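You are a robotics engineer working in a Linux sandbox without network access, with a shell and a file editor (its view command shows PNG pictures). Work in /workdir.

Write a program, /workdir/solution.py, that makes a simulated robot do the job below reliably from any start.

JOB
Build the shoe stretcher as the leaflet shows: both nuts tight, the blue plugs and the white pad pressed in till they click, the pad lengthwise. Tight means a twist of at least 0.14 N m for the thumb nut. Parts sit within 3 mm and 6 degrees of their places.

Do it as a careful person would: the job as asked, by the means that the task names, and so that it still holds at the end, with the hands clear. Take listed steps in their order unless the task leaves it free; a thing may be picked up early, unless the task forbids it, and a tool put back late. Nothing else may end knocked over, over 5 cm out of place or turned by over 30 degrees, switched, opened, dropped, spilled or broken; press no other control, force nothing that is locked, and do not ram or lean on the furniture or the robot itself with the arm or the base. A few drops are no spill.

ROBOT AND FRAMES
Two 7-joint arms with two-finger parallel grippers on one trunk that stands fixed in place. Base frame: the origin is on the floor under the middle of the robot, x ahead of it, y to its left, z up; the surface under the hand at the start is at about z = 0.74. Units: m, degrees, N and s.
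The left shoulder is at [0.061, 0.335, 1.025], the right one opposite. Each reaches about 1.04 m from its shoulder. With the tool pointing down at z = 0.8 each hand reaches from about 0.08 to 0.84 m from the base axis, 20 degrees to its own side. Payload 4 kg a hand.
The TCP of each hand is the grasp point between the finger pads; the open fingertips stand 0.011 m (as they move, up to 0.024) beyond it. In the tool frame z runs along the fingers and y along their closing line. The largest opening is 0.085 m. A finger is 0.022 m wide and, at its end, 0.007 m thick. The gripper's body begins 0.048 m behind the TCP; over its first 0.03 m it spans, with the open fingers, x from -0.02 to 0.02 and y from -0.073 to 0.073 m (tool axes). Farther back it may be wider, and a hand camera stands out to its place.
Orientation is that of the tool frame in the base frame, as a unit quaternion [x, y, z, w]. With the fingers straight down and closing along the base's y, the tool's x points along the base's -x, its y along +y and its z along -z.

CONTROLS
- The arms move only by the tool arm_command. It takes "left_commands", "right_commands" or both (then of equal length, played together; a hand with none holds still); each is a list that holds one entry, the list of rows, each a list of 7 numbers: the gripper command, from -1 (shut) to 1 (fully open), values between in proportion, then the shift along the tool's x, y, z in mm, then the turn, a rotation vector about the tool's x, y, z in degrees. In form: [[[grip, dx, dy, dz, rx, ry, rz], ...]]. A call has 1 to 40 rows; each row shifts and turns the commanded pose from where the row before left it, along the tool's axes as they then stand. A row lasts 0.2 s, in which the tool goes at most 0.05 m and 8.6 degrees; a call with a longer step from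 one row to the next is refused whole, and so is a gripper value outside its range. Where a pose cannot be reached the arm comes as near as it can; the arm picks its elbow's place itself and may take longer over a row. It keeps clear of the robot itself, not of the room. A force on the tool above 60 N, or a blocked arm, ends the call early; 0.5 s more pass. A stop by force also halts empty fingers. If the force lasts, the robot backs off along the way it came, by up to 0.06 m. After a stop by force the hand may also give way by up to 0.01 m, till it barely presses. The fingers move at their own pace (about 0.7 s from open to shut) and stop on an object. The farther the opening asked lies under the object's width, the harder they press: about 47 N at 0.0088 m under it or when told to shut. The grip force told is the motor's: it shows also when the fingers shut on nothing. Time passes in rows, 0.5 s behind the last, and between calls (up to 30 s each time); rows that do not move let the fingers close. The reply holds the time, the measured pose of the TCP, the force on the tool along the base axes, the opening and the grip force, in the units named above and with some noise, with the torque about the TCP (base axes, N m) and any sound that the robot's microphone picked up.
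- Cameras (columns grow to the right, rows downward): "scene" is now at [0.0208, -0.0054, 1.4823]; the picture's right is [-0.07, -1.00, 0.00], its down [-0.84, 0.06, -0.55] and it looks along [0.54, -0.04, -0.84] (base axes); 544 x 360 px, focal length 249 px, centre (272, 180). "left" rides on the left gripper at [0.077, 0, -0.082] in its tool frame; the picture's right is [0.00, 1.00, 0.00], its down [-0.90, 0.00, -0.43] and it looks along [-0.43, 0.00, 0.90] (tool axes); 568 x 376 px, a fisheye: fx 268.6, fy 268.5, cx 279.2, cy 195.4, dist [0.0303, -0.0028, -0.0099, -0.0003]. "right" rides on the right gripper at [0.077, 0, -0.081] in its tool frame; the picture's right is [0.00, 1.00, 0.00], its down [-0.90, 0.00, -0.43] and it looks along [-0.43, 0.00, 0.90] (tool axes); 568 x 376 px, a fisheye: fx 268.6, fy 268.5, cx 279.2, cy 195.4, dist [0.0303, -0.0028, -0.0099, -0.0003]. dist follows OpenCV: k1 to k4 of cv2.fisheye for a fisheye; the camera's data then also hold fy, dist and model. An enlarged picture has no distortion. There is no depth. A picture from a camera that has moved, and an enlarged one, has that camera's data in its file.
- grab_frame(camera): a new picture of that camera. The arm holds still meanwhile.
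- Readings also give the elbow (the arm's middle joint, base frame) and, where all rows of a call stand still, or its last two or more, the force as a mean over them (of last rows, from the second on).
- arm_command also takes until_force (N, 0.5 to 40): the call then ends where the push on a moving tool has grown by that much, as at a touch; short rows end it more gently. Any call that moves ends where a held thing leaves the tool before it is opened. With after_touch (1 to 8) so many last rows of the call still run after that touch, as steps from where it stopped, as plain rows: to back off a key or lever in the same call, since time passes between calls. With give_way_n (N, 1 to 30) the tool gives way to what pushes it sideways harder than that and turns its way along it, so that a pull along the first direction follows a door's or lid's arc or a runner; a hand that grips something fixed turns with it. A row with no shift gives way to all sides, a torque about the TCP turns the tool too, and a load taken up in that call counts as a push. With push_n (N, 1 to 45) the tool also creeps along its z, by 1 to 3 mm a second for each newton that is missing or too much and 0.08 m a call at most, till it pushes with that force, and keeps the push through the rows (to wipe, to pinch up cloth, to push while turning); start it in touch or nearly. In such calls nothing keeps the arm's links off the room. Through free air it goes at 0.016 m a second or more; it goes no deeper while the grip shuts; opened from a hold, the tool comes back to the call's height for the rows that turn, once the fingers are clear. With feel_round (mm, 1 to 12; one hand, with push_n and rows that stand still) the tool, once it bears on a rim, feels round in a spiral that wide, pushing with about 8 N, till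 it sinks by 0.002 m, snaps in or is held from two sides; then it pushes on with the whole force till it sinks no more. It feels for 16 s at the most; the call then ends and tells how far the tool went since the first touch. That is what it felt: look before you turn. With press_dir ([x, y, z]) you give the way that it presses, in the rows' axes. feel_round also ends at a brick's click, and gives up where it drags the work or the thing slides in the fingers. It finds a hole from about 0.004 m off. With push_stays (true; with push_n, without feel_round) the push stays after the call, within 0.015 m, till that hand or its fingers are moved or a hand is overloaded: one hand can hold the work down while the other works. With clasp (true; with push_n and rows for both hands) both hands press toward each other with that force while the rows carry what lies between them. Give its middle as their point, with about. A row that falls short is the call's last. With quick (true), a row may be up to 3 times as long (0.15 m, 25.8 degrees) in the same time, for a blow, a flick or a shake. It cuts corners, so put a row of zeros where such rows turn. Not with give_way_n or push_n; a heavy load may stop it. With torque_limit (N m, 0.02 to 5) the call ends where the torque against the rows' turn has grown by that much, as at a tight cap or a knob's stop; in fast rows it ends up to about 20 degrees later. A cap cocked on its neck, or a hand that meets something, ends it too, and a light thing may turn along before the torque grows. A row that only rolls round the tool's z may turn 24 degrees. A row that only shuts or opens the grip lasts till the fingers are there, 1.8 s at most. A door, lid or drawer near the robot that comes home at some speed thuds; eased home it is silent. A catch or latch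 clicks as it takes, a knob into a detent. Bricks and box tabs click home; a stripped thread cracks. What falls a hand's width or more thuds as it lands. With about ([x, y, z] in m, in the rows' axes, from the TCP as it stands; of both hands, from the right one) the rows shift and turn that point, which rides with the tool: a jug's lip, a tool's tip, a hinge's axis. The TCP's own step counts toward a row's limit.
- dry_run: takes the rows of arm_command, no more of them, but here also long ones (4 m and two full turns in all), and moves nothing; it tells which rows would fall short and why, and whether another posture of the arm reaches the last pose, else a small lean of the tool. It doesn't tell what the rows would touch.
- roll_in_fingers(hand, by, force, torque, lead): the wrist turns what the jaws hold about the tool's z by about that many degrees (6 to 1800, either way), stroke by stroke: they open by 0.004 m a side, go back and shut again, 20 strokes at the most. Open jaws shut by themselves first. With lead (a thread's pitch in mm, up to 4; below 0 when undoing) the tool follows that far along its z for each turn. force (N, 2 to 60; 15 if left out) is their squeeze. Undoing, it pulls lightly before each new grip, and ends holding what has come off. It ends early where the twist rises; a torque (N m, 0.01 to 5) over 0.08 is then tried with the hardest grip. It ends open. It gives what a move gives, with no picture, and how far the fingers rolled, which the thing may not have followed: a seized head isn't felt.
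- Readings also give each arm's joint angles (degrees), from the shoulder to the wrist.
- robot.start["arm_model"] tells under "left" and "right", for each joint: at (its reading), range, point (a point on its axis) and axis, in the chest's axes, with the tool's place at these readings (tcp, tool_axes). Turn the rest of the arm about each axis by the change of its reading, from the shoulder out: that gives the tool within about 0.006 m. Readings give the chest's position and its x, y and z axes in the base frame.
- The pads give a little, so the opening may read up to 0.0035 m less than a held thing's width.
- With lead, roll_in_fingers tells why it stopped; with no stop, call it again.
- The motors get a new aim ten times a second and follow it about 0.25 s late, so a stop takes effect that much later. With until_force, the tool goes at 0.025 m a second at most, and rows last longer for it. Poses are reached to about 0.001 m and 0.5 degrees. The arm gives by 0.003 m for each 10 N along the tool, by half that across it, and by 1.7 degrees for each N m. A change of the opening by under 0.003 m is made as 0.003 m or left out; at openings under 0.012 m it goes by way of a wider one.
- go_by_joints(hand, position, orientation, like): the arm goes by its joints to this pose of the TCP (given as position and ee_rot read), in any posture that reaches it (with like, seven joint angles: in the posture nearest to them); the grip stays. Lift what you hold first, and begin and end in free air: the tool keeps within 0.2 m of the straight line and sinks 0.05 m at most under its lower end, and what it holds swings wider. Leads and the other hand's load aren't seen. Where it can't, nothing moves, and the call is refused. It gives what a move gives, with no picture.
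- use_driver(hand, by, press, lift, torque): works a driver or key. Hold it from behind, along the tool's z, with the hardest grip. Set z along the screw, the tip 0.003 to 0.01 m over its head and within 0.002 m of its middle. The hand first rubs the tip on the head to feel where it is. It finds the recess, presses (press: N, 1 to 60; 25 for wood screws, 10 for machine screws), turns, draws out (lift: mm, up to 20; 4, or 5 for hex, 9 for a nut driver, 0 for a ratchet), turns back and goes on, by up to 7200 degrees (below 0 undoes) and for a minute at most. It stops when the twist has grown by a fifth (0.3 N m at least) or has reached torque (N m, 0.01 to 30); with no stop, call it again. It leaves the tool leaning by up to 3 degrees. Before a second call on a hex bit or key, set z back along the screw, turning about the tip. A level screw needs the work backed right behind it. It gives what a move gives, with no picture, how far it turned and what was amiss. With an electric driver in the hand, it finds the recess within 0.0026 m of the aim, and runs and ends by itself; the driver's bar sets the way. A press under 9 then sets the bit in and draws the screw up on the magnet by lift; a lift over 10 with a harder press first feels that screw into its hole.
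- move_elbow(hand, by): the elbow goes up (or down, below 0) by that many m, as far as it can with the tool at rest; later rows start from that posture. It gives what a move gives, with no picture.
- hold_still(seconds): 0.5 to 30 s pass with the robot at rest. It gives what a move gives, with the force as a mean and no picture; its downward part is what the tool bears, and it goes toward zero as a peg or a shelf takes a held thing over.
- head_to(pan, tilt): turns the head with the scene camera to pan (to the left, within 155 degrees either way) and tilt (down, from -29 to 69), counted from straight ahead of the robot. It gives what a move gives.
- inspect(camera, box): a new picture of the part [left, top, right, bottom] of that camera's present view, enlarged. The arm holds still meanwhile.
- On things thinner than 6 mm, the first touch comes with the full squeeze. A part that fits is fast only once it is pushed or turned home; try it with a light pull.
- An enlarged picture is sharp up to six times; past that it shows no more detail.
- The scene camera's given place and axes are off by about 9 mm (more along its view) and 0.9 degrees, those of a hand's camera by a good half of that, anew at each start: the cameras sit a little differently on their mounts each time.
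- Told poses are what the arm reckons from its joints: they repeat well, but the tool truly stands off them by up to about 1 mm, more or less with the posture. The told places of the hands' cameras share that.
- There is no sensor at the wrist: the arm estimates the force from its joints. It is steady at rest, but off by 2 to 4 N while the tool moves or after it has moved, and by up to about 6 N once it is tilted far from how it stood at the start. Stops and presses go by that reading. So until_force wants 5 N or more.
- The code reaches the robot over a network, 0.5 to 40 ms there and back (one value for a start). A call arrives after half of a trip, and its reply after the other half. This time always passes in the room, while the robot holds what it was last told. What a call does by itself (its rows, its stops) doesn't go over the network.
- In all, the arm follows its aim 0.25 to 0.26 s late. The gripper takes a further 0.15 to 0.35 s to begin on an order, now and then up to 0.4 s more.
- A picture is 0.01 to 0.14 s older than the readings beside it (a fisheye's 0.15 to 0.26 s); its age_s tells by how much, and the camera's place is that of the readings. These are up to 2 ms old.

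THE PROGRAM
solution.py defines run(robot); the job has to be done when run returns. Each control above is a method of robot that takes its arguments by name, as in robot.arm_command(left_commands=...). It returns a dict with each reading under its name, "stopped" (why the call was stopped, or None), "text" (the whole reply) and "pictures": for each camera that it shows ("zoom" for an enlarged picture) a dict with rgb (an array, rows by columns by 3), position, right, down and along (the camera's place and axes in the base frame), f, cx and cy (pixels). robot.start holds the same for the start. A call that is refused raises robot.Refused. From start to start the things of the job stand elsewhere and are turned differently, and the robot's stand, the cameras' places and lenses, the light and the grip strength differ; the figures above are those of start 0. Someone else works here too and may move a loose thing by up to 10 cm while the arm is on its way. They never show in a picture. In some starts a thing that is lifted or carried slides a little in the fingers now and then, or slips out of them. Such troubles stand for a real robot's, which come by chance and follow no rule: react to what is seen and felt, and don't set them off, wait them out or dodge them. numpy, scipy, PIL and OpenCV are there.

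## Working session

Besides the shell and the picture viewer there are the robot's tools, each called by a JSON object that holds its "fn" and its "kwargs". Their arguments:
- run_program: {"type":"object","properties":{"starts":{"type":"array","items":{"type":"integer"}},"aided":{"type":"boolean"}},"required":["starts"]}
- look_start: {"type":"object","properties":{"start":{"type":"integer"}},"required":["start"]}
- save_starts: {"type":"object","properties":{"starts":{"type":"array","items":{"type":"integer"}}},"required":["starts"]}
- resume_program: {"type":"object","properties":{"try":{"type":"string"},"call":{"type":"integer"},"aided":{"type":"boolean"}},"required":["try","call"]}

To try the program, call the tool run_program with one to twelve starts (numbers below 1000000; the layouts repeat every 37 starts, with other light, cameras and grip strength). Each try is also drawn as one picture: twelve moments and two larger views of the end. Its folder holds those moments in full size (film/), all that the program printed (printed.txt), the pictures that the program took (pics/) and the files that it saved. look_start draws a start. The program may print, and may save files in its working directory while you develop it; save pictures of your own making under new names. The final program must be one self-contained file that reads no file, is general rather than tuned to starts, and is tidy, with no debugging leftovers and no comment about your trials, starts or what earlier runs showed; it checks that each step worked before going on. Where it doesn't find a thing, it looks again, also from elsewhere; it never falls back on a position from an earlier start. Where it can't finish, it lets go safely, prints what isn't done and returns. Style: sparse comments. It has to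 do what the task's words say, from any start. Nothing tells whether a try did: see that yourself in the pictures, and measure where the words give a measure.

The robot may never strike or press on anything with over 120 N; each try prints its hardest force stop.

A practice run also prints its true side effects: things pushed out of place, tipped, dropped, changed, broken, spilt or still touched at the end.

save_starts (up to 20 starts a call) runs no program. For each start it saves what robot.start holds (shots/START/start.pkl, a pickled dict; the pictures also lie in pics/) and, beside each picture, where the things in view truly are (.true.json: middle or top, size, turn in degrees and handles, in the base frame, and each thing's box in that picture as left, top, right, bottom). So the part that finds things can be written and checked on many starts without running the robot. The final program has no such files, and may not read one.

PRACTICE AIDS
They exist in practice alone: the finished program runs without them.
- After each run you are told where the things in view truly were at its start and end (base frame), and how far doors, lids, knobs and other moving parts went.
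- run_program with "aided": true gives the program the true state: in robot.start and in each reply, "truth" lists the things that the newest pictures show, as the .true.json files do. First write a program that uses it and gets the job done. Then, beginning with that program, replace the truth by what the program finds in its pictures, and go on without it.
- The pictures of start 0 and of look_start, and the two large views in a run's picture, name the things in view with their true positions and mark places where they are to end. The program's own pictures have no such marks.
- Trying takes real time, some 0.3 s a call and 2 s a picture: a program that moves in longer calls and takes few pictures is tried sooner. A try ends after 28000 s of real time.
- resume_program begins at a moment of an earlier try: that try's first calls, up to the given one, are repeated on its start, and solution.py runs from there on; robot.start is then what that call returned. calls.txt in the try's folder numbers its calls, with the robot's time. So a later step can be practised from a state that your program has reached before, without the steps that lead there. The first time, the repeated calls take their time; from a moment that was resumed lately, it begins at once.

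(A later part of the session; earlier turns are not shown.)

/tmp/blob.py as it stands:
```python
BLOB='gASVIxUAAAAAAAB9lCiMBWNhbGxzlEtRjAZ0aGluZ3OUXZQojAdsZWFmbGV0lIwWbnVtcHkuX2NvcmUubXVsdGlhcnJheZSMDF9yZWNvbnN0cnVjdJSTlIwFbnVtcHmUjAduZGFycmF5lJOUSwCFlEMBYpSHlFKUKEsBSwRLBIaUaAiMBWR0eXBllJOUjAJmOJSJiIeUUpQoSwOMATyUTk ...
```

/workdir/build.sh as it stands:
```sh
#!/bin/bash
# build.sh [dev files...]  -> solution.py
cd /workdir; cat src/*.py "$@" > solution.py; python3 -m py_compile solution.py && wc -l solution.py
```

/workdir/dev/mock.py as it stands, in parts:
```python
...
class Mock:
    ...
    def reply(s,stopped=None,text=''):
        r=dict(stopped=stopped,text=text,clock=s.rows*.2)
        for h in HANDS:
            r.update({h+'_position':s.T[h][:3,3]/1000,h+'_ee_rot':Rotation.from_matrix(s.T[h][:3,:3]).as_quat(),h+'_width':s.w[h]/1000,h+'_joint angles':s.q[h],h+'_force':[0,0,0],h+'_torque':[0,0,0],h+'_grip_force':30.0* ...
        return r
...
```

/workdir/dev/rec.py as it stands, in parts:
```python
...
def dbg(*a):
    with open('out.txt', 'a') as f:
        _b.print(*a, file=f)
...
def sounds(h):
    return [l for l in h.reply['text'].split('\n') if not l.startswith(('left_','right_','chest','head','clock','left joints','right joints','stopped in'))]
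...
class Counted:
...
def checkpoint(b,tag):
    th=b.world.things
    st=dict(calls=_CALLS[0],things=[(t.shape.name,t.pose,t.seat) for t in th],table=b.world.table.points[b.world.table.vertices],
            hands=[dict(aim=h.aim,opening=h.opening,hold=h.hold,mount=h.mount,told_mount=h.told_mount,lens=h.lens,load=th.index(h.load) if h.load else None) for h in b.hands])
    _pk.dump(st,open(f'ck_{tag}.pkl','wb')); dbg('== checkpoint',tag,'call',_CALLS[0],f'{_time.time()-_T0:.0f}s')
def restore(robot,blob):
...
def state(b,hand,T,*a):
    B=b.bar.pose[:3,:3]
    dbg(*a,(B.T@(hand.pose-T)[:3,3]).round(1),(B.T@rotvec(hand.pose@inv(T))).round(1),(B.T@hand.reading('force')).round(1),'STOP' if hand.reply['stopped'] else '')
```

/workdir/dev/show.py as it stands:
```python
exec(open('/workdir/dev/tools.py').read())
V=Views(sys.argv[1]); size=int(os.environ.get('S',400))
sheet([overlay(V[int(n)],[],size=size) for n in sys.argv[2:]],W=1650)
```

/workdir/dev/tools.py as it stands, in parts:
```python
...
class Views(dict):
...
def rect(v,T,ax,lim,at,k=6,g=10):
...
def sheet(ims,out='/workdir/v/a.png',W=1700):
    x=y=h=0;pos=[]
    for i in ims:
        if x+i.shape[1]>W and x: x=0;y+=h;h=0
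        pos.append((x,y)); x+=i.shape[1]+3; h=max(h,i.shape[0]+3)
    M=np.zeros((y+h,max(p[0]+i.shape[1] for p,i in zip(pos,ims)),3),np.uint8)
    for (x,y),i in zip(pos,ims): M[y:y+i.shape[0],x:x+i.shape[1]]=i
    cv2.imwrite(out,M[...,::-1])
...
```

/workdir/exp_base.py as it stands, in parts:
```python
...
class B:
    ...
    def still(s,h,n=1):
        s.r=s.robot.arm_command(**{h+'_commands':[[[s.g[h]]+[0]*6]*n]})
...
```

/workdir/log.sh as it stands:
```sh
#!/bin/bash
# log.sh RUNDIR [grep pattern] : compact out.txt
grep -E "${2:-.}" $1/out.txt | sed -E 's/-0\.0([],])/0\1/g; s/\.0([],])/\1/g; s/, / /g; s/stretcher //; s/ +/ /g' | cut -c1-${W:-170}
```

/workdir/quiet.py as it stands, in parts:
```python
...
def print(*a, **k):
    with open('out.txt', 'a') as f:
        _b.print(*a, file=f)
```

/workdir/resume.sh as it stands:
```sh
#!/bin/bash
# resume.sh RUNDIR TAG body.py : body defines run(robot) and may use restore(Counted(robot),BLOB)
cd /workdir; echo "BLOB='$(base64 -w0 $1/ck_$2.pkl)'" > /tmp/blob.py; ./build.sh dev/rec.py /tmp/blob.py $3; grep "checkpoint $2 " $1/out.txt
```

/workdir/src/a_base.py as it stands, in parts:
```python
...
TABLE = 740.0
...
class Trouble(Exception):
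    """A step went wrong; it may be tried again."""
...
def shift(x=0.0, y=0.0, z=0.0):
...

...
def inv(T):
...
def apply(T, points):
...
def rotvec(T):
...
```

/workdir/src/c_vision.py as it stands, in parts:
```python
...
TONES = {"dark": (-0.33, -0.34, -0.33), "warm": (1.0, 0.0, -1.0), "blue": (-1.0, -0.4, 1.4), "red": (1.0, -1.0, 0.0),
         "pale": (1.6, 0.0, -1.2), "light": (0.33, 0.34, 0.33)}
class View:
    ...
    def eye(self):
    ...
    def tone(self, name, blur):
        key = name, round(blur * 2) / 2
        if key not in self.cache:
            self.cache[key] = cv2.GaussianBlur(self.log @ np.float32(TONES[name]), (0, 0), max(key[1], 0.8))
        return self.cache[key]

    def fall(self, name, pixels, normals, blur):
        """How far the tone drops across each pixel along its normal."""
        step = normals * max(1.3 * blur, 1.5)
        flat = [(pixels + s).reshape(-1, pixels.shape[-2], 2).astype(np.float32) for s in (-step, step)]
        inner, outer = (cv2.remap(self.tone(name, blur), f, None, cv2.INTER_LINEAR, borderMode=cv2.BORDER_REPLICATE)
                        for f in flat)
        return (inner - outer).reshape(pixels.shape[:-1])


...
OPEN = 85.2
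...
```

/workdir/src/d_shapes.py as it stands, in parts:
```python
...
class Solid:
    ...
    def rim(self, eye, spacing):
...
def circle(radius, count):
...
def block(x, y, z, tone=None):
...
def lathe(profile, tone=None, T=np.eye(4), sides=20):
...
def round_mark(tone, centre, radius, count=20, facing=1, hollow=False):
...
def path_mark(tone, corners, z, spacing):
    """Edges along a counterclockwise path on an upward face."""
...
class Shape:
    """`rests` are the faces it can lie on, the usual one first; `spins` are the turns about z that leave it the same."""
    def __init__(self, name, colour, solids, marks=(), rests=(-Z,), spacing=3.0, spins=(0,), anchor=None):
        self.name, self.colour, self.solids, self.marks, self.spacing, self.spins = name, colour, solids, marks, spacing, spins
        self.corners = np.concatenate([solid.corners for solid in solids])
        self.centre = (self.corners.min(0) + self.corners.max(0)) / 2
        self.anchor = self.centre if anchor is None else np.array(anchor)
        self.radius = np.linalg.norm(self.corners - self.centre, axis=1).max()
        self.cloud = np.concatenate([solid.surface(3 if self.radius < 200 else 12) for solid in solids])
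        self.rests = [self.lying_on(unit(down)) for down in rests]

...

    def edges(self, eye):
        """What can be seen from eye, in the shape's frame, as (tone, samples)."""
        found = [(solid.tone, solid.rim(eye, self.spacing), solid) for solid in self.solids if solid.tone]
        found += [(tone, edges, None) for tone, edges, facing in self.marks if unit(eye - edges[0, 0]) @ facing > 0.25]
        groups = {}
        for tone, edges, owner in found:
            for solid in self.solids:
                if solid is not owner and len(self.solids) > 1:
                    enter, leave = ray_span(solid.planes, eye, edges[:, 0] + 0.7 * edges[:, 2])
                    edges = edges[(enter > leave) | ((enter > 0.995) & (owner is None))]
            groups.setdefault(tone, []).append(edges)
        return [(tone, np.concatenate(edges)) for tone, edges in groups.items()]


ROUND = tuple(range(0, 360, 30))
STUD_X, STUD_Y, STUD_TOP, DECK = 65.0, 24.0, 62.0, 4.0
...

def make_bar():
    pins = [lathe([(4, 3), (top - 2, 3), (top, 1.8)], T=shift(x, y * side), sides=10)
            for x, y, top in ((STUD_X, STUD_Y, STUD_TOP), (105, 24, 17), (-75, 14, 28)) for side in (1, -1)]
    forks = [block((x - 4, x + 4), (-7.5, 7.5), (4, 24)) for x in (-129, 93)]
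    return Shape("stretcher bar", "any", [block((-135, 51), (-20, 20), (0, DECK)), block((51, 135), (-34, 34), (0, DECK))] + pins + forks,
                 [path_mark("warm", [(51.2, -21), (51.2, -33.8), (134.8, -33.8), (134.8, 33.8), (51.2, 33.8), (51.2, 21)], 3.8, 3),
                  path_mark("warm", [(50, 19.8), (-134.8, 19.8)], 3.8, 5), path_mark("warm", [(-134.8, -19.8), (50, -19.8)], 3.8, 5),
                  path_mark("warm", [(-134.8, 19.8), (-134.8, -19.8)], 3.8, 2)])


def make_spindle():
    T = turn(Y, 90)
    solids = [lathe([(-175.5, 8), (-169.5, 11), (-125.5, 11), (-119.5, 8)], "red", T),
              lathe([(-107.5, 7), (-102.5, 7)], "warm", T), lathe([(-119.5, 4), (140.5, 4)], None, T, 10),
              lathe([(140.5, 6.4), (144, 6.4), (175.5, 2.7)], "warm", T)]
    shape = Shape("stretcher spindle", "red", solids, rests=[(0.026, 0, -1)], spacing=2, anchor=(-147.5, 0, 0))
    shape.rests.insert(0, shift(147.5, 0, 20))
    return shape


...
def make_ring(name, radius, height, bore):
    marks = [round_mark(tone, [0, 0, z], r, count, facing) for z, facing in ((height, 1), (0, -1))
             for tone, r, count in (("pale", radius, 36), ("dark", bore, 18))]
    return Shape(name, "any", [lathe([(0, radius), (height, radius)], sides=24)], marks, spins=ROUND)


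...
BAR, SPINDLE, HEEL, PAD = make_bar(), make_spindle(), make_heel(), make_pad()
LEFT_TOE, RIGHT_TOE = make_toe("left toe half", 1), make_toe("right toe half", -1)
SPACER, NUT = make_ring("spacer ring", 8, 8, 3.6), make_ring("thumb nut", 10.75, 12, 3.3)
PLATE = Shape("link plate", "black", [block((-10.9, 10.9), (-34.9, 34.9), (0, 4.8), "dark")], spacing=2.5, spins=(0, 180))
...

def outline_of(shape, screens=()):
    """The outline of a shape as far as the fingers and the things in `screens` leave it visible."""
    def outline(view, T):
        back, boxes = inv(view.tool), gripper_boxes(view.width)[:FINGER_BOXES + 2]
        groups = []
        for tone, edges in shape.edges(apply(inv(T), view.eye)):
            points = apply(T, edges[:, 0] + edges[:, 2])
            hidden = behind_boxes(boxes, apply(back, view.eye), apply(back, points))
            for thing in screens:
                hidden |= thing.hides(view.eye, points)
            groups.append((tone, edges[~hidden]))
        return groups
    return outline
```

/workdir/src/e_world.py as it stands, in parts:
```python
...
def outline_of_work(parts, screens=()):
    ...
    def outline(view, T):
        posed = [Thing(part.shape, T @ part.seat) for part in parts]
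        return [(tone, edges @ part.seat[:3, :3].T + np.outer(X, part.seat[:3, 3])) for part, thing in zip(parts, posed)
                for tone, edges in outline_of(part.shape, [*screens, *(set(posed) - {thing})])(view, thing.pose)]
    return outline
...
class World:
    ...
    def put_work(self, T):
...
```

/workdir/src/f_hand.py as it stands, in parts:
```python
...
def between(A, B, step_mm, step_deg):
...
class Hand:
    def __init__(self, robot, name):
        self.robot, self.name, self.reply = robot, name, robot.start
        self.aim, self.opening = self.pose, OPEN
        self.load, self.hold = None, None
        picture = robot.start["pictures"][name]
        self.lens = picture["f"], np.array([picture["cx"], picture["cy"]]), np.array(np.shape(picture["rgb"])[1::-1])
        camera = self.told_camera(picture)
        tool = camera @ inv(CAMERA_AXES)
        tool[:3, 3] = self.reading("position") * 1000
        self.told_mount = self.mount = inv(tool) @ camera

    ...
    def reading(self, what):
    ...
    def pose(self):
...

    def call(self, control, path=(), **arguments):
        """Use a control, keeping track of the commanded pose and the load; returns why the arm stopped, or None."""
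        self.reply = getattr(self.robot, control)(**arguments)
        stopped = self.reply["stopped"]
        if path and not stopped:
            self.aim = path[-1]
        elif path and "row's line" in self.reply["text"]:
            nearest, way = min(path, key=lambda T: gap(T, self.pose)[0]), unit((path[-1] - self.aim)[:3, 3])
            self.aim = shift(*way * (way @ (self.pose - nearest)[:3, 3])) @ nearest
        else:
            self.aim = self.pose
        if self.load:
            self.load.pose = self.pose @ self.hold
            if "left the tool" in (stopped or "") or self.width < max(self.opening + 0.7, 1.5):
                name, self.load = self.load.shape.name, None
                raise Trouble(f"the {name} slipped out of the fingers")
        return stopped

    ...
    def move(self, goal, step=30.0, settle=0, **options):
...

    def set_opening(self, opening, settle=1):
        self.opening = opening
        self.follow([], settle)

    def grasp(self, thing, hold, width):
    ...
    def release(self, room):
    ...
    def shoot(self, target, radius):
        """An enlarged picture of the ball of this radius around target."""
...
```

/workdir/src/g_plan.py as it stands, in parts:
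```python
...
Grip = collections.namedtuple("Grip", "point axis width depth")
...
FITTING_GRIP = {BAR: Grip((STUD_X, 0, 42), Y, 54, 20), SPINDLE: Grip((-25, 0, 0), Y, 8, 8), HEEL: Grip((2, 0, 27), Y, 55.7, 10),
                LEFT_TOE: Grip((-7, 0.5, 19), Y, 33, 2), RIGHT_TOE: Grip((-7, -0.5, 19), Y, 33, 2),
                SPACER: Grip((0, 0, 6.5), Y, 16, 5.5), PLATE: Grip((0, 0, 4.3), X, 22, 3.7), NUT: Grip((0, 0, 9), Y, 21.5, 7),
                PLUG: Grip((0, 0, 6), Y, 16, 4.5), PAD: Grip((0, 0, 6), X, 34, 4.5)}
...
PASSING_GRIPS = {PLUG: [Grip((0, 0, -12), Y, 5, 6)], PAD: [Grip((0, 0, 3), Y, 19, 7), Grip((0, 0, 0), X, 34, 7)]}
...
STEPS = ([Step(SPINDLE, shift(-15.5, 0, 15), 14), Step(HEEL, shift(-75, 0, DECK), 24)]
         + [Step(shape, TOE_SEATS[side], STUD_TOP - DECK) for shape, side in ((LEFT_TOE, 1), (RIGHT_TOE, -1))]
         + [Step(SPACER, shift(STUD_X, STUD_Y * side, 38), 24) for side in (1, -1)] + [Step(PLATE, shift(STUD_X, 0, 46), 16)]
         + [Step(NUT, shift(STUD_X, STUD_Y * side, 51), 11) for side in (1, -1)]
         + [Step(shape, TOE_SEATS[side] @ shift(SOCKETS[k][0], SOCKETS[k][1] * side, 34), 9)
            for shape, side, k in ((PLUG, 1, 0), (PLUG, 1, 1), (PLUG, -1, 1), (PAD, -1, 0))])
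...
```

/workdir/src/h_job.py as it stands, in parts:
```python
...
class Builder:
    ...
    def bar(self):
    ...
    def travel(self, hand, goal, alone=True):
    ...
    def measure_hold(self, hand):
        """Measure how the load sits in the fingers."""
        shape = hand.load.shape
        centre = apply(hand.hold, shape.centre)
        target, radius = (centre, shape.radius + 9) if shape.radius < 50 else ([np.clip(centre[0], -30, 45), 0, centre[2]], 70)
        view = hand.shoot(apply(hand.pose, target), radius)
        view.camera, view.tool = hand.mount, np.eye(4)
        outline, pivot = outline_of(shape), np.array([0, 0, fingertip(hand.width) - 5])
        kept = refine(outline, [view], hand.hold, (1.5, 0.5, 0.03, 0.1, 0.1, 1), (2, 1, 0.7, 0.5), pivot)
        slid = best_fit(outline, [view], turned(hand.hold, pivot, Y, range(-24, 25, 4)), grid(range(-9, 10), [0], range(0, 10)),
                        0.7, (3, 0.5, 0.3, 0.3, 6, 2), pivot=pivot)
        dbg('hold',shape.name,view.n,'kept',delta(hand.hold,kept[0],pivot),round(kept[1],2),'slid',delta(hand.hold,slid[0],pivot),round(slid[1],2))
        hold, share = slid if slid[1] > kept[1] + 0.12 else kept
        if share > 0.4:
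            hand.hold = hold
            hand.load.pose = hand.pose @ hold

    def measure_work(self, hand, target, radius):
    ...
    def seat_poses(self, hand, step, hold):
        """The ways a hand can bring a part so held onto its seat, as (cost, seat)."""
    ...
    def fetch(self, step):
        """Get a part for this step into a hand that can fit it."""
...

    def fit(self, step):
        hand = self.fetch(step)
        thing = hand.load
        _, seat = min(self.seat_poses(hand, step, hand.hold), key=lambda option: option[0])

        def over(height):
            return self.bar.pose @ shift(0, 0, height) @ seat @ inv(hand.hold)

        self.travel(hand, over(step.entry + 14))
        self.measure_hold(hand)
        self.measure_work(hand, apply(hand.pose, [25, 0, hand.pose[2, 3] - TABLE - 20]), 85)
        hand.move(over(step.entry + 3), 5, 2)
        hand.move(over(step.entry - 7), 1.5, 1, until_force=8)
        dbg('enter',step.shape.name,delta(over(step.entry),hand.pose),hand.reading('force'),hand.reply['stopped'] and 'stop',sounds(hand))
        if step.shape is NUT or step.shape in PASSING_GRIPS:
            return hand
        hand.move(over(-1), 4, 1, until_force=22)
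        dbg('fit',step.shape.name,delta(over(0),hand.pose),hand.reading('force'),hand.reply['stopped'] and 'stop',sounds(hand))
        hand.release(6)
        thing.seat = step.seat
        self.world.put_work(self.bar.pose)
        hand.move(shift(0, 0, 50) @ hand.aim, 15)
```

{"fn": "resume_program", "kwargs": {"try": "013_start0", "call": 81}}

```text
start 0: the program ran to its end; ended at 194 s after 23 calls; force stops 0; side effects: st left is still touched; picture: runs/019_start0/film.png
truly, at the start (base frame, m): stretcher bar middle [0.427, 0.01, 0.771], turned -33.0 degrees; stretcher spindle middle [0.616, 0.0, 0.76], turned -90.0 degrees; left toe half middle [0.661, -0.275, 0.757], turned -86.0 degrees; right toe half middle [0.499, -0.352, 0.757], turned -93.0 degrees; heel block middle [0.822, 0.349, 0.763], turned 174.0 degrees; link plate middle [0.769, 0.158, 0.742], turned 4.0 degrees; spacer ring middle [0.72, 0.289, 0.744], turned -63.0 degrees; spacer ring middle [0.406, 0.332, 0.744], turned -111.0 degrees; thumb nut middle [0.402, 0.406, 0.746], turned 115.0 degrees; thumb nut middle [0.56, 0.142, 0.746], turned 176.0 degrees; pressure plug middle [0.777, -0.454, 0.748], turned -48.0 degrees; pressure plug middle [0.572, -0.223, 0.748], turned -42.0 degrees; pressure plug middle [0.565, -0.364, 0.748], turned -120.0 degrees; instep pad middle [0.761, -0.145, 0.752], turned -87.0 degrees
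truly, at the end (base frame, m): stretcher bar middle [0.42, 0.071, 0.771], turned -70.0 degrees; stretcher spindle middle [0.415, 0.084, 0.755], turned -71.0 degrees; left toe half middle [0.49, -0.043, 0.761], turned -70.0 degrees; right toe half middle [0.499, -0.352, 0.757], turned -93.0 degrees; heel block middle [0.394, 0.144, 0.767], turned -71.0 degrees; link plate middle [0.769, 0.158, 0.742], turned 4.0 degrees; spacer ring middle [0.406, 0.332, 0.744], turned -111.0 degrees; thumb nut middle [0.402, 0.406, 0.746], turned 115.0 degrees; thumb nut middle [0.56, 0.142, 0.746], turned 176.0 degrees; instep pad middle [0.761, -0.145, 0.752], turned -87.0 degrees; leaflet middle [0.958, 0.032, 0.873], turned -103.0 degrees
```

```bash
cd /workdir && W=600 ./log.sh runs/019_start0 | grep -v travel; S=410 python3 dev/show.py runs/019_start0 3 4 7 9
```

```text
confirm left toe half 1 [-1.2 0.3 0 0 0 0] 0.69
pick right left toe half [ 660.16 -274.27 757.05] lean 0.0 True 14 [0 0 0.1 0.1 -0.2 -0.1] None
32.800000000000004
hold left toe half 2 kept [-0.9 0.8 0 0 0 2.5] 1.0 slid [-1.2 0.7 0.3 0.5 0.5 2.3] 0.98
work 3 [-0.3 1.3 0 0 0 0.4] 0.98
hold left toe half 4 kept [-0.1 0.1 0 0 0 0.4] 1.0 slid [-0.5 0 0.5 0.5 0.8 0.2] 0.98
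work 5 [0.4 0.1 0 0 0 -0.3] 0.78
in [ 0. 0.6 49.5] [-0.2 0. -0.2] [0.2 1. 0.3] 
== checkpoint toe call 98 34s
ledge [-0. 0.5 47.7] [-0.2 0. -0.2] [0.8 0.5 1.5] STOP
felt [ 1.5 -1.1 0.3] [ 0.6 -0.8 -0.1] [ 0.7 -1.3 1.1] STOP
stopped in row 2 (right hand): it sank and bears again or is held from two sides; the commanded pose is now the measured one ['the right tool went since the first touch: [-0.0013 -0.002 -0.0474]']
down [ 1.5 -1.2 0.3] [ 0.6 -0.8 -0.2] [ 0.4 -1.4 1.4] STOP
hold left toe half 8 kept [0.1 -0.1 0 0 0 0.2] 0.61 slid [-0.7 -0.1 0.1 0.2 2.5 -0.2] 0.62
```

```bash
cd /workdir && cat > dev/e6.py <<'EOF'
def run(robot):
    b=restore(Counted(robot),BLOB); L,hand=b.hands; step=STEPS[2]
    for h in b.hands: h.aim=h.pose
    over=lambda height,x=0,y=0: b.bar.pose @ shift(x, y, height) @ step.seat @ inv(hand.hold)
    for x,y in [(0,0),(0,-.5),(.5,-.5),(.5,0),(-.5,0),(-.5,-.5),(0,-1),(.5,-1),(1,-1),(1,-.5),(1,0),(0,.5),(.5,.5),(0,-1.5),(.5,-1.5),(1,-1.5),(-.5,-1)]:
        hand.move(over(52,x,y),1.5,1); hand.move(over(44,x,y),1.2,2,until_force=6); state(b,hand,over(0),x,y)
        hand.move(over(52,x,y),3,1)
    b.measure_hold(hand); b.measure_work(hand, apply(hand.pose, [25, 0, hand.pose[2, 3] - TABLE - 20]), 85)
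EOF
./resume.sh runs/019_start0 toe dev/e6.py
```

```text
1433 solution.py
== checkpoint toe call 98 34s
```

{"fn": "resume_program", "kwargs": {"try": "019_start0", "call": 98}}

```text
start 0: the program ran to its end; ended at 260 s after 53 calls; force stops 0; side effects: st left is still touched; picture: runs/020_start0/film.png
truly, at the start (base frame, m): stretcher bar middle [0.427, 0.01, 0.771], turned -33.0 degrees; stretcher spindle middle [0.616, 0.0, 0.76], turned -90.0 degrees; left toe half middle [0.661, -0.275, 0.757], turned -86.0 degrees; right toe half middle [0.499, -0.352, 0.757], turned -93.0 degrees; heel block middle [0.822, 0.349, 0.763], turned 174.0 degrees; link plate middle [0.769, 0.158, 0.742], turned 4.0 degrees; spacer ring middle [0.72, 0.289, 0.744], turned -63.0 degrees; spacer ring middle [0.406, 0.332, 0.744], turned -111.0 degrees; thumb nut middle [0.402, 0.406, 0.746], turned 115.0 degrees; thumb nut middle [0.56, 0.142, 0.746], turned 176.0 degrees; pressure plug middle [0.777, -0.454, 0.748], turned -48.0 degrees; pressure plug middle [0.572, -0.223, 0.748], turned -42.0 degrees; pressure plug middle [0.565, -0.364, 0.748], turned -120.0 degrees; instep pad middle [0.761, -0.145, 0.752], turned -87.0 degrees
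truly, at the end (base frame, m): stretcher bar middle [0.419, 0.073, 0.771], turned -70.0 degrees; stretcher spindle middle [0.414, 0.087, 0.755], turned -70.0 degrees; left toe half middle [0.49, -0.04, 0.815], turned -70.0 degrees; right toe half middle [0.499, -0.352, 0.757], turned -93.0 degrees; heel block middle [0.393, 0.146, 0.767], turned -71.0 degrees; link plate middle [0.769, 0.158, 0.742], turned 4.0 degrees; spacer ring middle [0.406, 0.332, 0.744], turned -111.0 degrees; thumb nut middle [0.402, 0.406, 0.746], turned 115.0 degrees; thumb nut middle [0.56, 0.142, 0.746], turned 176.0 degrees; instep pad middle [0.761, -0.145, 0.752], turned -87.0 degrees; leaflet middle [0.958, 0.032, 0.873], turned -103.0 degrees
```

```bash
cd /workdir && W=600 ./log.sh runs/020_start0 | grep -v travel
```

```text
0 0 [-0.2 0.1 47.7] [ 0.3 0. -0.2] [0.8 0. 1.2] STOP
0 -0.5 [-0.4 -0.1 47.4] [ 0.3 -0.1 -0.2] [ 0.8 -0.3 1.6] STOP
0.5 -0.5 [-0.5 -0.4 47.7] [ 0.3 0. -0.2] [ 0.6 -0.3 0.7] STOP
0.5 0 [-0.1 0.1 47.5] [ 0.3 0. -0.2] [ 0.6 -0.4 1.4] STOP
-0.5 0 [-1.3 0.7 47.6] [ 0.3 -0.1 -0. ] [ 0.8 -0.4 1.9] STOP
-0.5 -0.5 [-1.5 0.9 47.5] [ 0.3 -0.1 -0.2] [1. 0.2 2. ] STOP
0 -1 [-0.7 0. 44.1] [ 0.3 -0.1 -0.2] [1. 0.2 0.7] 
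0.5 -1 [-0.2 -0.1 44.4] [ 0.3 -0.1 -0.2] [ 0.1 0.4 -0.5] 
1 -1 [-0.4 -0.1 44.8] [ 0.3 -0.1 -0.2] [-0.2 -0.2 -0.5] 
1 -0.5 [ 0. 0.3 45.6] [ 0.3 -0.1 -0.2] [ 1. -0.8 -0.6] 
1 0 [ 0.1 0.7 45.7] [ 0.3 -0.1 -0.2] [-0.2 0.5 0.3] 
0 0.5 [-0.8 1.3 46.1] [ 0.3 -0.1 -0.2] [0.5 0.6 0.2] 
0.5 0.5 [-0.9 1.6 46.7] [ 0.3 -0.1 -0.2] [0.1 0.2 0.6] 
0 -1.5 [-1. -0.1 47.5] [ 0.3 -0.1 -0.2] [0.8 0.5 2. ] 
0.5 -1.5 [-0.6 -0.7 47.7] [ 0.3 -0.1 -0.2] [ 1.2 -0.8 1.4] 
1 -1.5 [-0. -0.5 48.2] [ 0.3 -0.1 -0.2] [1. 1. 0.7] 
-0.5 -1 [-1. -0. 48.2] [ 0.3 -0.1 -0.2] [1.7 0. 0.8] 
hold left toe half 1 kept [-0.3 0.1 0 0 0 0.8] 0.91 slid [-1.3 0.1 1.1 0.3 2.7 0.1] 0.95
work 2 [-1.5 0.3 0 0 0 -0.2] 0.81
```

```bash
cd /workdir && sed -n '125,140p' runs/020_start0/calls.txt | cut -c1-220; cat > /tmp/a.py <<'EOF'
exec(open('/workdir/dev/tools.py').read())
ims=[]
for run,n,ns in (('017',2,4),('019',4,6)):
    d=f'runs/{run}_start0'; V=Views(d); ck=pickle.load(open(d+'/ck_toe.pkl','rb'))
    hold=ck['hands'][1]['hold']; v=V[n]; T=v.tool@hold
    bar=[p for n_,p,s in ck['things'] if n_=='stretcher bar'][0]; toe=[p for n_,p,s in ck['things'] if n_=='left toe half'][0]
    print('eye',apply(inv(T),v.eye), 'toe in bar',(inv(bar)@T)[:3,3],rotvec(inv(bar)@T))
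    ims.append(rect(v,T,'xy',((-17,6),(-18,16)),34,k=14,g=5))
    ims.append(rect(V[ns],toe,'xy',((-17,6),(-18,16)),34,k=14,g=5))
sheet(ims)
EOF
python3 /tmp/a.py
```

```text
125 223.1 s arm_command
126 224.0 s arm_command
127 226.3 s arm_command
128 227.6 s arm_command
129 228.5 s arm_command
130 230.8 s arm_command
131 232.1 s arm_command
132 233.0 s arm_command
133 235.3 s arm_command
134 236.6 s arm_command
135 237.6 s arm_command
136 239.8 s arm_command
137 241.2 s arm_command
138 242.3 s arm_command
139 244.6 s arm_command
140 245.9 s arm_command
eye [-19.66   3.19 125.71] toe in bar [66.4  23.9  75.87] [-0.07  0.18 -0.9 ]
eye [-83.32  -4.15 127.74] toe in bar [64.64 23.26 75.73] [-0.21  0.09 -0.12]
```

View /workdir/v/a.png

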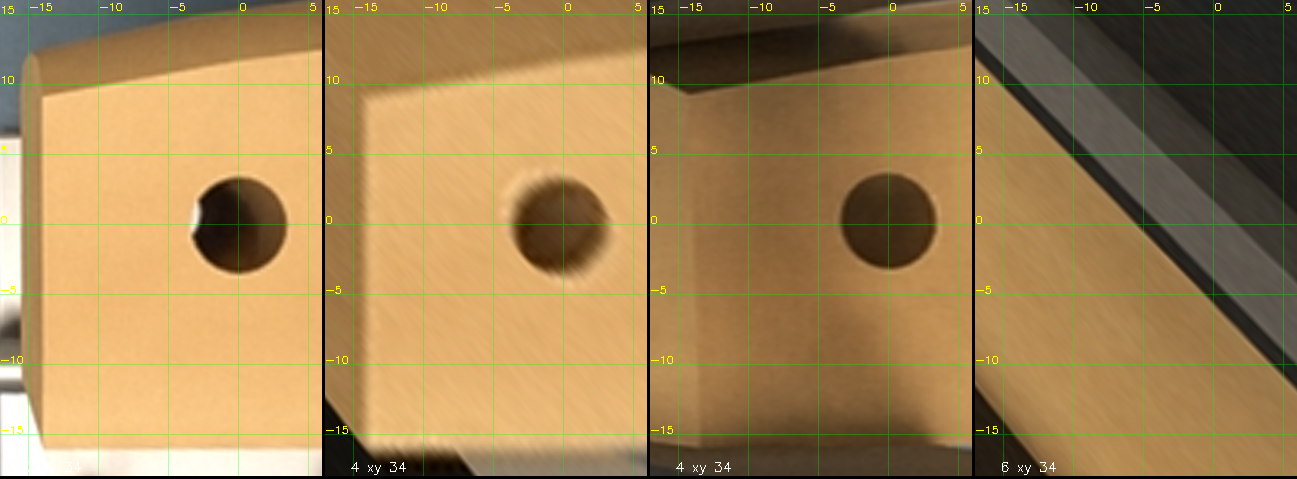

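```bash
cd /workdir
python3 - <<'EOF'
import re
p='/workdir/src/f_hand.py'; s=open(p).read()
a=s.index('    def call(self'); b=s.index('    def set_opening')
s=s[:a]+'''    def call(self, control, **arguments):
        """Use a control, keeping track of the load; returns why the arm stopped, or None."""
        self.reply = getattr(self.robot, control)(**arguments)
        stopped = self.reply["stopped"]
        if self.load:
            self.load.pose = self.pose @ self.hold
            if "left the tool" in (stopped or "") or self.width < max(self.opening + 0.7, 1.5):
                name, self.load = self.load.shape.name, None
                raise Trouble(f"the {name} slipped out of the fingers")
        return stopped

    def follow(self, poses, settle=0, **options):
        """Play the poses as rows, then `settle` rows that stand still."""
        grip = float(np.clip(self.opening / 42.5 - 1, -1, 1))
        steps = [inv(A) @ B for A, B in itertools.pairwise([self.pose, *poses])] + [np.eye(4)] * settle
        rows = [[grip, *S[:3, 3].round(5).tolist(), *rotvec(S).round(5).tolist()] for S in steps]
        for first in range(0, len(rows), 40):
            if stopped := self.call("arm_command", **{f"{self.name}_commands": [rows[first:first + 40]]}, **options):
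                return stopped
        return None

    def move(self, goal, step=30.0, settle=0, **options):
        return self.follow(between(self.pose, goal, step, 8.0), settle, **options)

    def close_in(self, goal):
        """Go to goal along the tool in short moves, each of which makes up for the error left by the last."""
        for back in (6, 4, 2, 0):
            self.move(goal @ shift(0, 0, -back), 8, 1)
            if np.linalg.norm((inv(goal) @ self.pose)[:2, 3]) < 0.18:
                break

'''+s[b:]
s=s.replace("        self.aim, self.opening = self.pose, OPEN\n        self.load, self.hold = None, None","        self.opening, self.load, self.hold = OPEN, None, None")
open(p,'w').write(s)
for p in ('/workdir/src/g_plan.py','/workdir/src/h_job.py'):
    s=open(p).read(); s=s.replace('.aim','.pose'); open(p,'w').write(s)
p='/workdir/dev/rec.py'; s=open(p).read(); s=s.replace('aim=h.aim,',''); open(p,'w').write(s)
p='/workdir/src/h_job.py'; s=open(p).read()
a=s.index('    def fit(self')
s=s[:a]+'''    def fit(self, step):
        hand = self.fetch(step)
        thing = hand.load
        _, seat = min(self.seat_poses(hand, step, hand.hold), key=lambda option: option[0])

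        def over(height):
            return self.bar.pose @ shift(0, 0, height) @ seat @ inv(hand.hold)

        def height():
            return (hand.pose - over(0))[2, 3]

        self.travel(hand, over(step.entry + 14))
        self.measure_hold(hand)
        self.measure_work(hand, apply(hand.pose, [25, 0, hand.pose[2, 3] - TABLE - 20]), 85)
        hand.close_in(over(step.entry + 2))
        hand.move(over(-2), 2.5, 1, until_force=7)
        state(self,hand,over(0),'lowered',step.shape.name,sounds(hand))
        if step.shape is NUT or step.shape in PASSING_GRIPS:
            return hand,over
        for _ in range(2):
            if height() > 1.8:
                hand.follow([], 2, push_n=10, feel_round=2.5)
                state(self,hand,over(0),'felt',hand.reply['stopped'],sounds(hand))
        hand.release(6)
        thing.seat = step.seat
        self.world.put_work(self.bar.pose)
        hand.move(shift(0, 0, 50) @ hand.pose, 15)


'''
s=s.replace("(1.5, 0.5, 0.03, 0.1, 0.1, 1), (2, 1, 0.7, 0.5)","(1.5, 0.7, 0.03, 0.1, 0.1, 3), (4, 2, 1, 0.7, 0.5)")
open(p,'w').write(s)
p='/workdir/src/d_shapes.py'; s=open(p).read(); s=s.replace('3.55','3.4'); open(p,'w').write(s)
EOF
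cat > dev/e5.py <<'EOF'
def run(robot):
    b=restore(Counted(robot),BLOB); L,R=b.hands
    for k in range(2,7):
        b.fit(STEPS[k]); checkpoint(b,k+1)
    hand,over=b.fit(STEPS[7]); checkpoint(b,'nut')
    hand.shoot(hand.load.centre,40)
    hand.load=None
    for i in range(4):
        hand.call('roll_in_fingers',hand=hand.name,by=1800,force=15,torque=0.19,lead=1); state(b,hand,over(0),'roll',hand.reply['stopped'],sounds(hand),hand.width,hand.reply['clock'],list(hand.reply))
        hand.shoot(apply(hand.pose,[0,0,15]),40)
        if (hand.pose-over(0))[2,3]<1: break
EOF
./resume.sh runs/013_start0 2 dev/e5.py
```

```text
1438 solution.py
== checkpoint 2 call 81 123s
```

{"fn": "resume_program", "kwargs": {"try": "013_start0", "call": 81}}

```text
start 0: the program crashed; ended at 388 s after 90 calls; force stops 0; side effects: st link is still touched; picture: runs/021_start0/film.png
truly, at the start (base frame, m): stretcher bar middle [0.427, 0.01, 0.771], turned -33.0 degrees; stretcher spindle middle [0.616, 0.0, 0.76], turned -90.0 degrees; left toe half middle [0.661, -0.275, 0.757], turned -86.0 degrees; right toe half middle [0.499, -0.352, 0.757], turned -93.0 degrees; heel block middle [0.822, 0.349, 0.763], turned 174.0 degrees; link plate middle [0.769, 0.158, 0.742], turned 4.0 degrees; spacer ring middle [0.72, 0.289, 0.744], turned -63.0 degrees; spacer ring middle [0.406, 0.332, 0.744], turned -111.0 degrees; thumb nut middle [0.402, 0.406, 0.746], turned 115.0 degrees; thumb nut middle [0.56, 0.142, 0.746], turned 176.0 degrees; pressure plug middle [0.777, -0.454, 0.748], turned -48.0 degrees; pressure plug middle [0.572, -0.223, 0.748], turned -42.0 degrees; pressure plug middle [0.565, -0.364, 0.748], turned -120.0 degrees; instep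 pad middle [0.761, -0.145, 0.752], turned -87.0 degrees
truly, at the end (base frame, m): stretcher bar middle [0.414, 0.067, 0.771], turned -73.0 degrees; stretcher spindle middle [0.41, 0.081, 0.755], turned -73.0 degrees; left toe half middle [0.48, -0.05, 0.761], turned -72.0 degrees; right toe half middle [0.428, -0.067, 0.78], turned -71.0 degrees; heel block middle [0.392, 0.141, 0.767], turned -73.0 degrees; link plate middle [0.434, -0.002, 0.818], turned 108.0 degrees; spacer ring middle [0.456, 0.011, 0.782], turned -165.0 degrees; spacer ring middle [0.411, -0.003, 0.802], turned 129.0 degrees; thumb nut middle [0.402, 0.406, 0.746], turned 115.0 degrees; thumb nut middle [0.56, 0.142, 0.746], turned 176.0 degrees; pressure plug middle [0.777, -0.454, 0.748], turned -48.0 degrees; pressure plug middle [0.572, -0.223, 0.748], turned -42.0 degrees; pressure plug middle [0.565, -0.364, 0.748], turned -120.0 degrees; instep pad middle [0.761, -0.145, 0.752], turned -87.0 degrees
Traceback (most recent call last):
  File "solution.py", line 1431, in run
    b.fit(STEPS[k]); checkpoint(b,k+1)
    ~~~~~^^^^^^^^^^
  File "solution.py", line 1351, in fit
    self.travel(hand, over(step.entry + 14))
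    ~~~~~~~~~~~^^^^^^^^^^^^^^^^^^^^^^^^^^^^^
  File "solution.py", line 1139, in travel
    hand.pose = hand.pose
    ^^^^^^^^^
AttributeError: property 'pose' of 'Hand' object has no setter
```

```bash
cd /workdir && W=900 ./log.sh runs/021_start0 | grep -v travel; tail -5 runs/021_start0/printed.txt
```

```text
confirm left toe half 1 [-1.3 0.1 0 0 0 -0.1] 0.7
pick right left toe half [ 660.06 -274.5 757.06] lean 0.0 True 14 [0.3 -0.1 -0.2 -0.3 -0.2 -0.2] None
hold left toe half 2 kept [-0.9 1.4 0 0 0 3.3] 0.91 slid [-1.1 1.1 0.4 0.6 1.9 2.5] 0.98
work 3 [-0.1 1.5 0 0 0 0.1] 0.74
lowered left toe half [] [ 0.4 1. 47.8] [-0.4 0.2 -0. ] [ 1.4 -0.4 0.1] STOP
felt stopped in row 2 (right hand): it sank and bears again or is held from two sides; the commanded pose is now the measured one ['the right tool went since the first touch: [0.0002 -0.0032 -0.0472]'] [ 3.4 -0.1 0.9] [ 0.4 -0.5 -0.2] [0.9 0.5 2.9] STOP
== checkpoint 3 call 99 31s
confirm right toe half 4 [-1.1 0.7 0 0 0 0] 0.9
pick right right toe half [ 498.72 -351.01 757.05] lean 0.0 True 14 [0.5 -0.2 0 -0.2 0.1 -0.1] None
hold right toe half 5 kept [-2.9 -0.5 0 0 0 -0.2] 0.48 slid [-3.7 -0.6 0.9 -0.3 12.7 -2.1] 0.89
work 6 [-0.1 -2.6 0.1 0 0 -0.3] 0.94
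lowered right toe half [] [-0.1 0.4 56.7] [-0.1 0. 0.1] [ 0.4 -1.3 1.1] STOP
felt stopped in row 2 (right hand): it sank and bears again or is held from two sides; the commanded pose is now the measured one ['the right tool went since the first touch: [-0.001 -0.0082 -0.0406]'] [ 7.4 -3.5 16. ] [-1.1 -3.7 0.7] [ 0.7 -0.6 2.1] STOP
felt None ['the right tool went since the first touch: [-0.0052 0.0019 -0.0007]'] [ 3.5 -7.8 15.2] [-0.8 -4.6 -0.1] [ 7.1 -2. 13.6] 
== checkpoint 4 call 117 94s
confirm spacer ring 7 [0 1.4 0.1 0 0 0] 1.0
pick left spacer ring [719.66 288.49 744. ] lean 0.0 True 14 [-0.3 -0.4 0.3 0.1 0.1 -0.3] None
hold spacer ring 8 kept [-0.1 -0.1 0 0 0 0] 0.36 slid [-6.1 0.2 0.2 0.1 26.2 -0.5] 0.26
work 9 [-4.7 -6.9 0 0 0 -0.5] 0.5
lowered spacer ring [] [ 0.4 -0.2 24.3] [-0. -0. -0.3] [0. 1.7 1.8] STOP
felt stopped in row 2 (left hand): it sank and bears again or is held from two sides; the commanded pose is now the measured one ['the left tool went since the first touch: [-0.0035 -0.0027 -0.0133]'] [ 2.3 -4.9 -0.3] [ 0.2 -0.4 -0.3] [0.3 1.8 2.6] STOP
== checkpoint 5 call 135 127s
confirm spacer ring 10 [-0.1 0.6 -0.2 0 0 0] 1.0
pick left spacer ring [404.98 331.57 744.01] lean 0.0 True 14 [-0.5 -0.2 0.6 -0.1 0.1 -0.3] None
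hold spacer ring 11 kept [-0.4 0.4 0 0 0 -0.1] 0.28 slid [-5 -0.3 -0.1 0 -0.7 0.3] 0.24
work 12 [-3.3 -3.1 0 0 0 -1.6] 0.47
lowered spacer ring [] [-0.2 -0. 18.6] [-0. 0.2 0.1] [ 0.1 -0.9 3.3] STOP
felt None ['the left tool went since the first touch: [0.0002 0.0035 -0.0005]'] [-3.9 1.3 17.8] [-0.2 -0.1 -0.9] [ 0.5 -2.6 10. ] 
felt None ['the left tool went since the first touch: [-0.0003 0.0027 -0.0003]'] [-6.6 1.9 17.2] [-0.3 -0.3 -1.1] [ 3. -3.1 9.5] 
== checkpoint 6 call 153 225s
confirm link plate 13 [0.1 -0.1 0 0 0 -0.3] 0.99
pick left link plate [768.97 156.79 742.41] lean 10.0 False 14 [1 -0.3 -0.5 0 0.1 0.1] None
hold link plate 14 kept [0.8 0.3 0 0 0 0] 1.0 slid [-1.2 -0.4 3 0.1 -1.6 0.1] 0.93
confirm link plate 15 [-0.7 -0.8 -0.8 0.1 0.1 0] 0.71
pick left link plate [600.55 239.43 742.39] lean 0.0 True 14 [0.3 -0.2 0.4 -0.1 -0.2 -0.3] None
    ~~~~~~~~~~~^^^^^^^^^^^^^^^^^^^^^^^^^^^^^
  File "solution.py", line 1139, in travel
    hand.pose = hand.pose
    ^^^^^^^^^
AttributeError: property 'pose' of 'Hand' object has no setter
```

```bash
cd /workdir
S=410 python3 dev/show.py runs/021_start0 7 8 9 14
```

```text
(no output)
```

View /workdir/v/a.png

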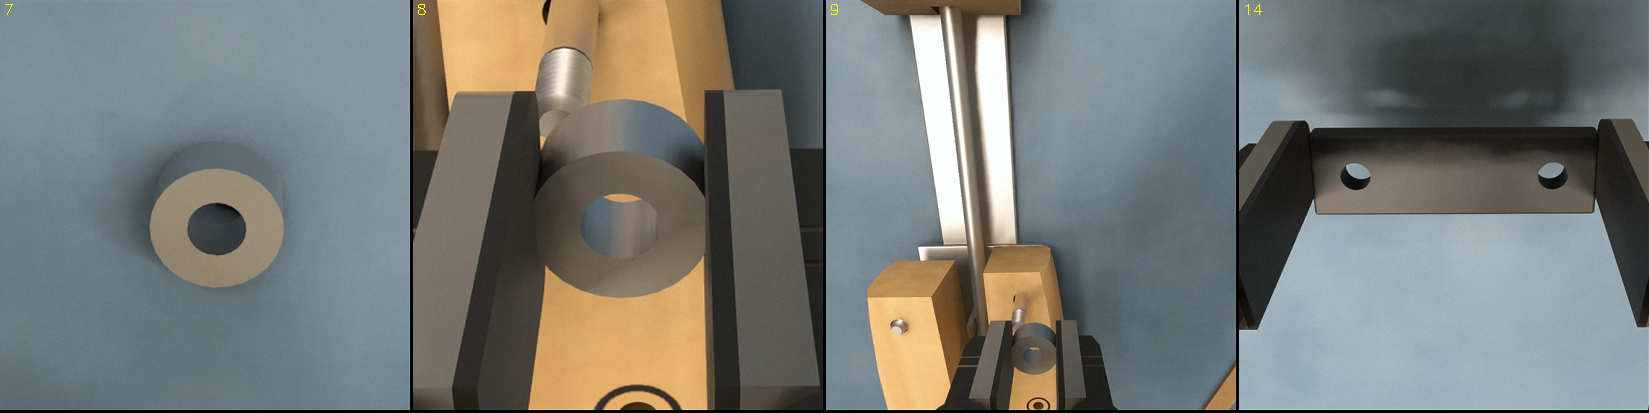

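```bash
cd /workdir && cat > dev/ed.py <<'EOF'
def sub(f,*pairs):
    p=f'/workdir/src/{f}' if '/' not in f else f'/workdir/{f}'; s=open(p).read()
    for a,b in zip(pairs[::2],pairs[1::2]):
        assert s.count(a)==1,(s.count(a),a)
        s=s.replace(a,b)
    open(p,'w').write(s)
def span(f,a,b,new):
    p=f'/workdir/src/{f}' if '/' not in f else f'/workdir/{f}'; s=open(p).read(); assert s.count(a)==1,(s.count(a),a)
    i=s.index(a); j=s.index(b,i+len(a)) if b else len(s)
    open(p,'w').write(s[:i]+new+s[j:])
EOF
python3 - <<'EOF'
exec(open('/workdir/dev/ed.py').read())
sub('c_vision.py',
'''            self.cache[key] = cv2.GaussianBlur(self.log @ np.float32(TONES[name]), (0, 0), max(key[1], 0.8))''',
'''            image = self.log if name == "edge" else self.log @ np.float32(TONES[name])
            self.cache[key] = cv2.GaussianBlur(image, (0, 0), max(key[1], 0.8))''',
'''"""How far the tone drops across each pixel along its normal."""''','''"""How far the tone drops across each pixel along its normal; for "edge", how much the colour changes."""''',
'''        return (inner - outer).reshape(pixels.shape[:-1])''',
'''        fall = np.linalg.norm(inner - outer, axis=-1) * 0.7 - 0.02 if name == "edge" else inner - outer
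        return fall.reshape(pixels.shape[:-1])''')
span('d_shapes.py','def make_bar','def make_spindle','''def make_bar():
    tops = [(x, y * side, z) for x, y, z in ((STUD_X, STUD_Y, STUD_TOP), (105, 24, 17), (-75, 14, 28)) for side in (1, -1)]
    pins = [lathe([(DECK, 3), (z - 1.5, 3), (z, 2)], T=shift(x, y), sides=10) for x, y, z in tops]
    forks = [block((x - 4, x + 4), (-7.5, 7.5), (DECK, 24)) for x in (-129, 93)]
    return Shape("stretcher bar", "any", [block((-135, 51), (-20, 20), (0, DECK)), block((51, 135), (-34, 34), (0, DECK))] + pins + forks,
                 [path_mark("warm", [(51.2, -21), (51.2, -33.8), (134.8, -33.8), (134.8, 33.8), (51.2, 33.8), (51.2, 21)], 3.8, 3),
                  path_mark("warm", [(50, 19.8), (-134.8, 19.8)], 3.8, 5), path_mark("warm", [(-134.8, -19.8), (50, -19.8)], 3.8, 5),
                  path_mark("warm", [(-134.8, 19.8), (-134.8, -19.8)], 3.8, 2), *(round_mark("edge", top, 2, 14) for top in tops)])


''')
sub('d_shapes.py',
'''    def edges(self, eye):
        """What can be seen from eye, in the shape's frame, as (tone, samples)."""
        found = [(solid.tone, solid.rim(eye, self.spacing), solid) for solid in self.solids if solid.tone]''',
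'''    def edges(self, eye, plain=False):
        """What can be seen from eye, in the shape's frame, as (tone, samples); `plain` edges suit any background."""
        found = [(solid.tone, solid.rim(eye, self.spacing), solid) for solid in self.solids if solid.tone or plain]''',
'groups.setdefault(tone, [])','groups.setdefault("edge" if plain else tone, [])',
'def outline_of(shape, screens=()):','def outline_of(shape, screens=(), plain=False):',
'shape.edges(apply(inv(T), view.eye)):\n            points','shape.edges(apply(inv(T), view.eye), plain):\n            points',
'make_ring("spacer ring", 8, 8, 3.6)','make_ring("spacer ring", 8, 8, 3.5)',
'''sides=24)], marks, spins=ROUND)''','''sides=24)], marks, spacing=1.5, spins=ROUND)''',
'''        self.cloud = np.concatenate([solid.surface''','''        self.small = self.radius < 40
        self.cloud = np.concatenate([solid.surface''')
sub('e_world.py','outline_of(part.shape, [*screens, *(set(posed) - {thing})])','outline_of(part.shape, [*screens, *(set(posed) - {thing})], part.shape.small)')
sub('g_plan.py','LEFT_TOE: Grip((-7, 0.5, 19), Y, 33, 2), RIGHT_TOE: Grip((-7, -0.5, 19), Y, 33, 2),','LEFT_TOE: Grip((10, 2, 14), Y, 35.5, 7), RIGHT_TOE: Grip((10, -2, 14), Y, 35.5, 7),')
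sub('f_hand.py','''    def set_opening(self''','''    def rise(self, by, step=15.0, settle=0, **options):
        return self.move(shift(0, 0, by) @ self.pose, step, settle, **options)

    def feel_for_hole(self):
        """Press lightly and go round in growing circles; tells whether the load sank."""
        level = self.pose[2, 3]
        for radius, press in ((0.7, 1.3), (1.1, 0.2), (1.5, 0), (1.9, 0), (2.4, 0)):
            ring = circle(radius, 10)
            self.follow([shift(x, y, -press) @ self.pose for x, y in (*ring, *ring[:2], (0, 0))])
            dbg('   feel',radius,round(self.pose[2,3]-level,1),self.reading('force'))
            if self.pose[2, 3] < level - 0.9:
                return True
        return False

    def lower(self, level):
        """Lower the load past rims and shoulders; tells whether the tool got down to this level."""
        for _ in range(4):
            self.rise(level - 1.5 - self.pose[2, 3], 2.5, 1, until_force=7)
            dbg('  lowered',round(self.pose[2,3]-level,1),self.reading('force'),sounds(self))
            if self.pose[2, 3] < level + 1.8 or not self.feel_for_hole():
                break
        return self.pose[2, 3] < level + 1.8

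    def set_opening(self''')
sub('h_job.py','            hand.pose = hand.pose\n','',
'outline, pivot = outline_of(shape), np','outline, pivot = outline_of(shape, plain=shape.small), np')
span('h_job.py','    def fit(self',None,'''    def fit(self, step):
        hand = self.fetch(step)
        thing = hand.load
        _, seat = min(self.seat_poses(hand, step, hand.hold), key=lambda option: option[0])

        def over(height):
            return self.bar.pose @ shift(0, 0, height) @ seat @ inv(hand.hold)

        overhang = apply(hand.hold, thing.shape.corners)[:, 0].max() - hand.hold[0, 3]
        self.travel(hand, over(step.entry + 28) @ shift(-np.clip(overhang - 8, 0, 25)))
        self.measure_hold(hand)
        self.measure_work(hand, apply(self.bar.pose, step.seat[:3, 3] * [1, 0.3, 1] + step.entry * Z / 2), 110 if step.shape is SPINDLE else 60)
        hand.close_in(over(step.entry + 2))
        state(self,hand,over(0),'aimed')
        short = 9 if step.shape in (LEFT_TOE, RIGHT_TOE) else 0
        if step.shape is NUT or step.shape in PASSING_GRIPS:
            hand.move(over(-2), 2, 1, until_force=6)
            state(self,hand,over(0),'touch',sounds(hand))
            return hand,over
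        hand.lower(over(short + 2 * (short > 0))[2, 3])
        if short:
            hold = hand.hold
            hand.release(5)
            hand.rise(short + 2)
            hand.grasp(thing, shift(0, 0, short + 2) @ hold, FITTING_GRIP[step.shape].width)
            hand.lower(over(0)[2, 3])
        state(self,hand,over(0),'seated')
        hand.release(5)
        thing.seat = step.seat
        self.world.put_work(self.bar.pose)
        hand.rise(50)


''')
EOF
./resume.sh runs/013_start0 2 dev/e5.py
```

```text
1467 solution.py
== checkpoint 2 call 81 123s
```

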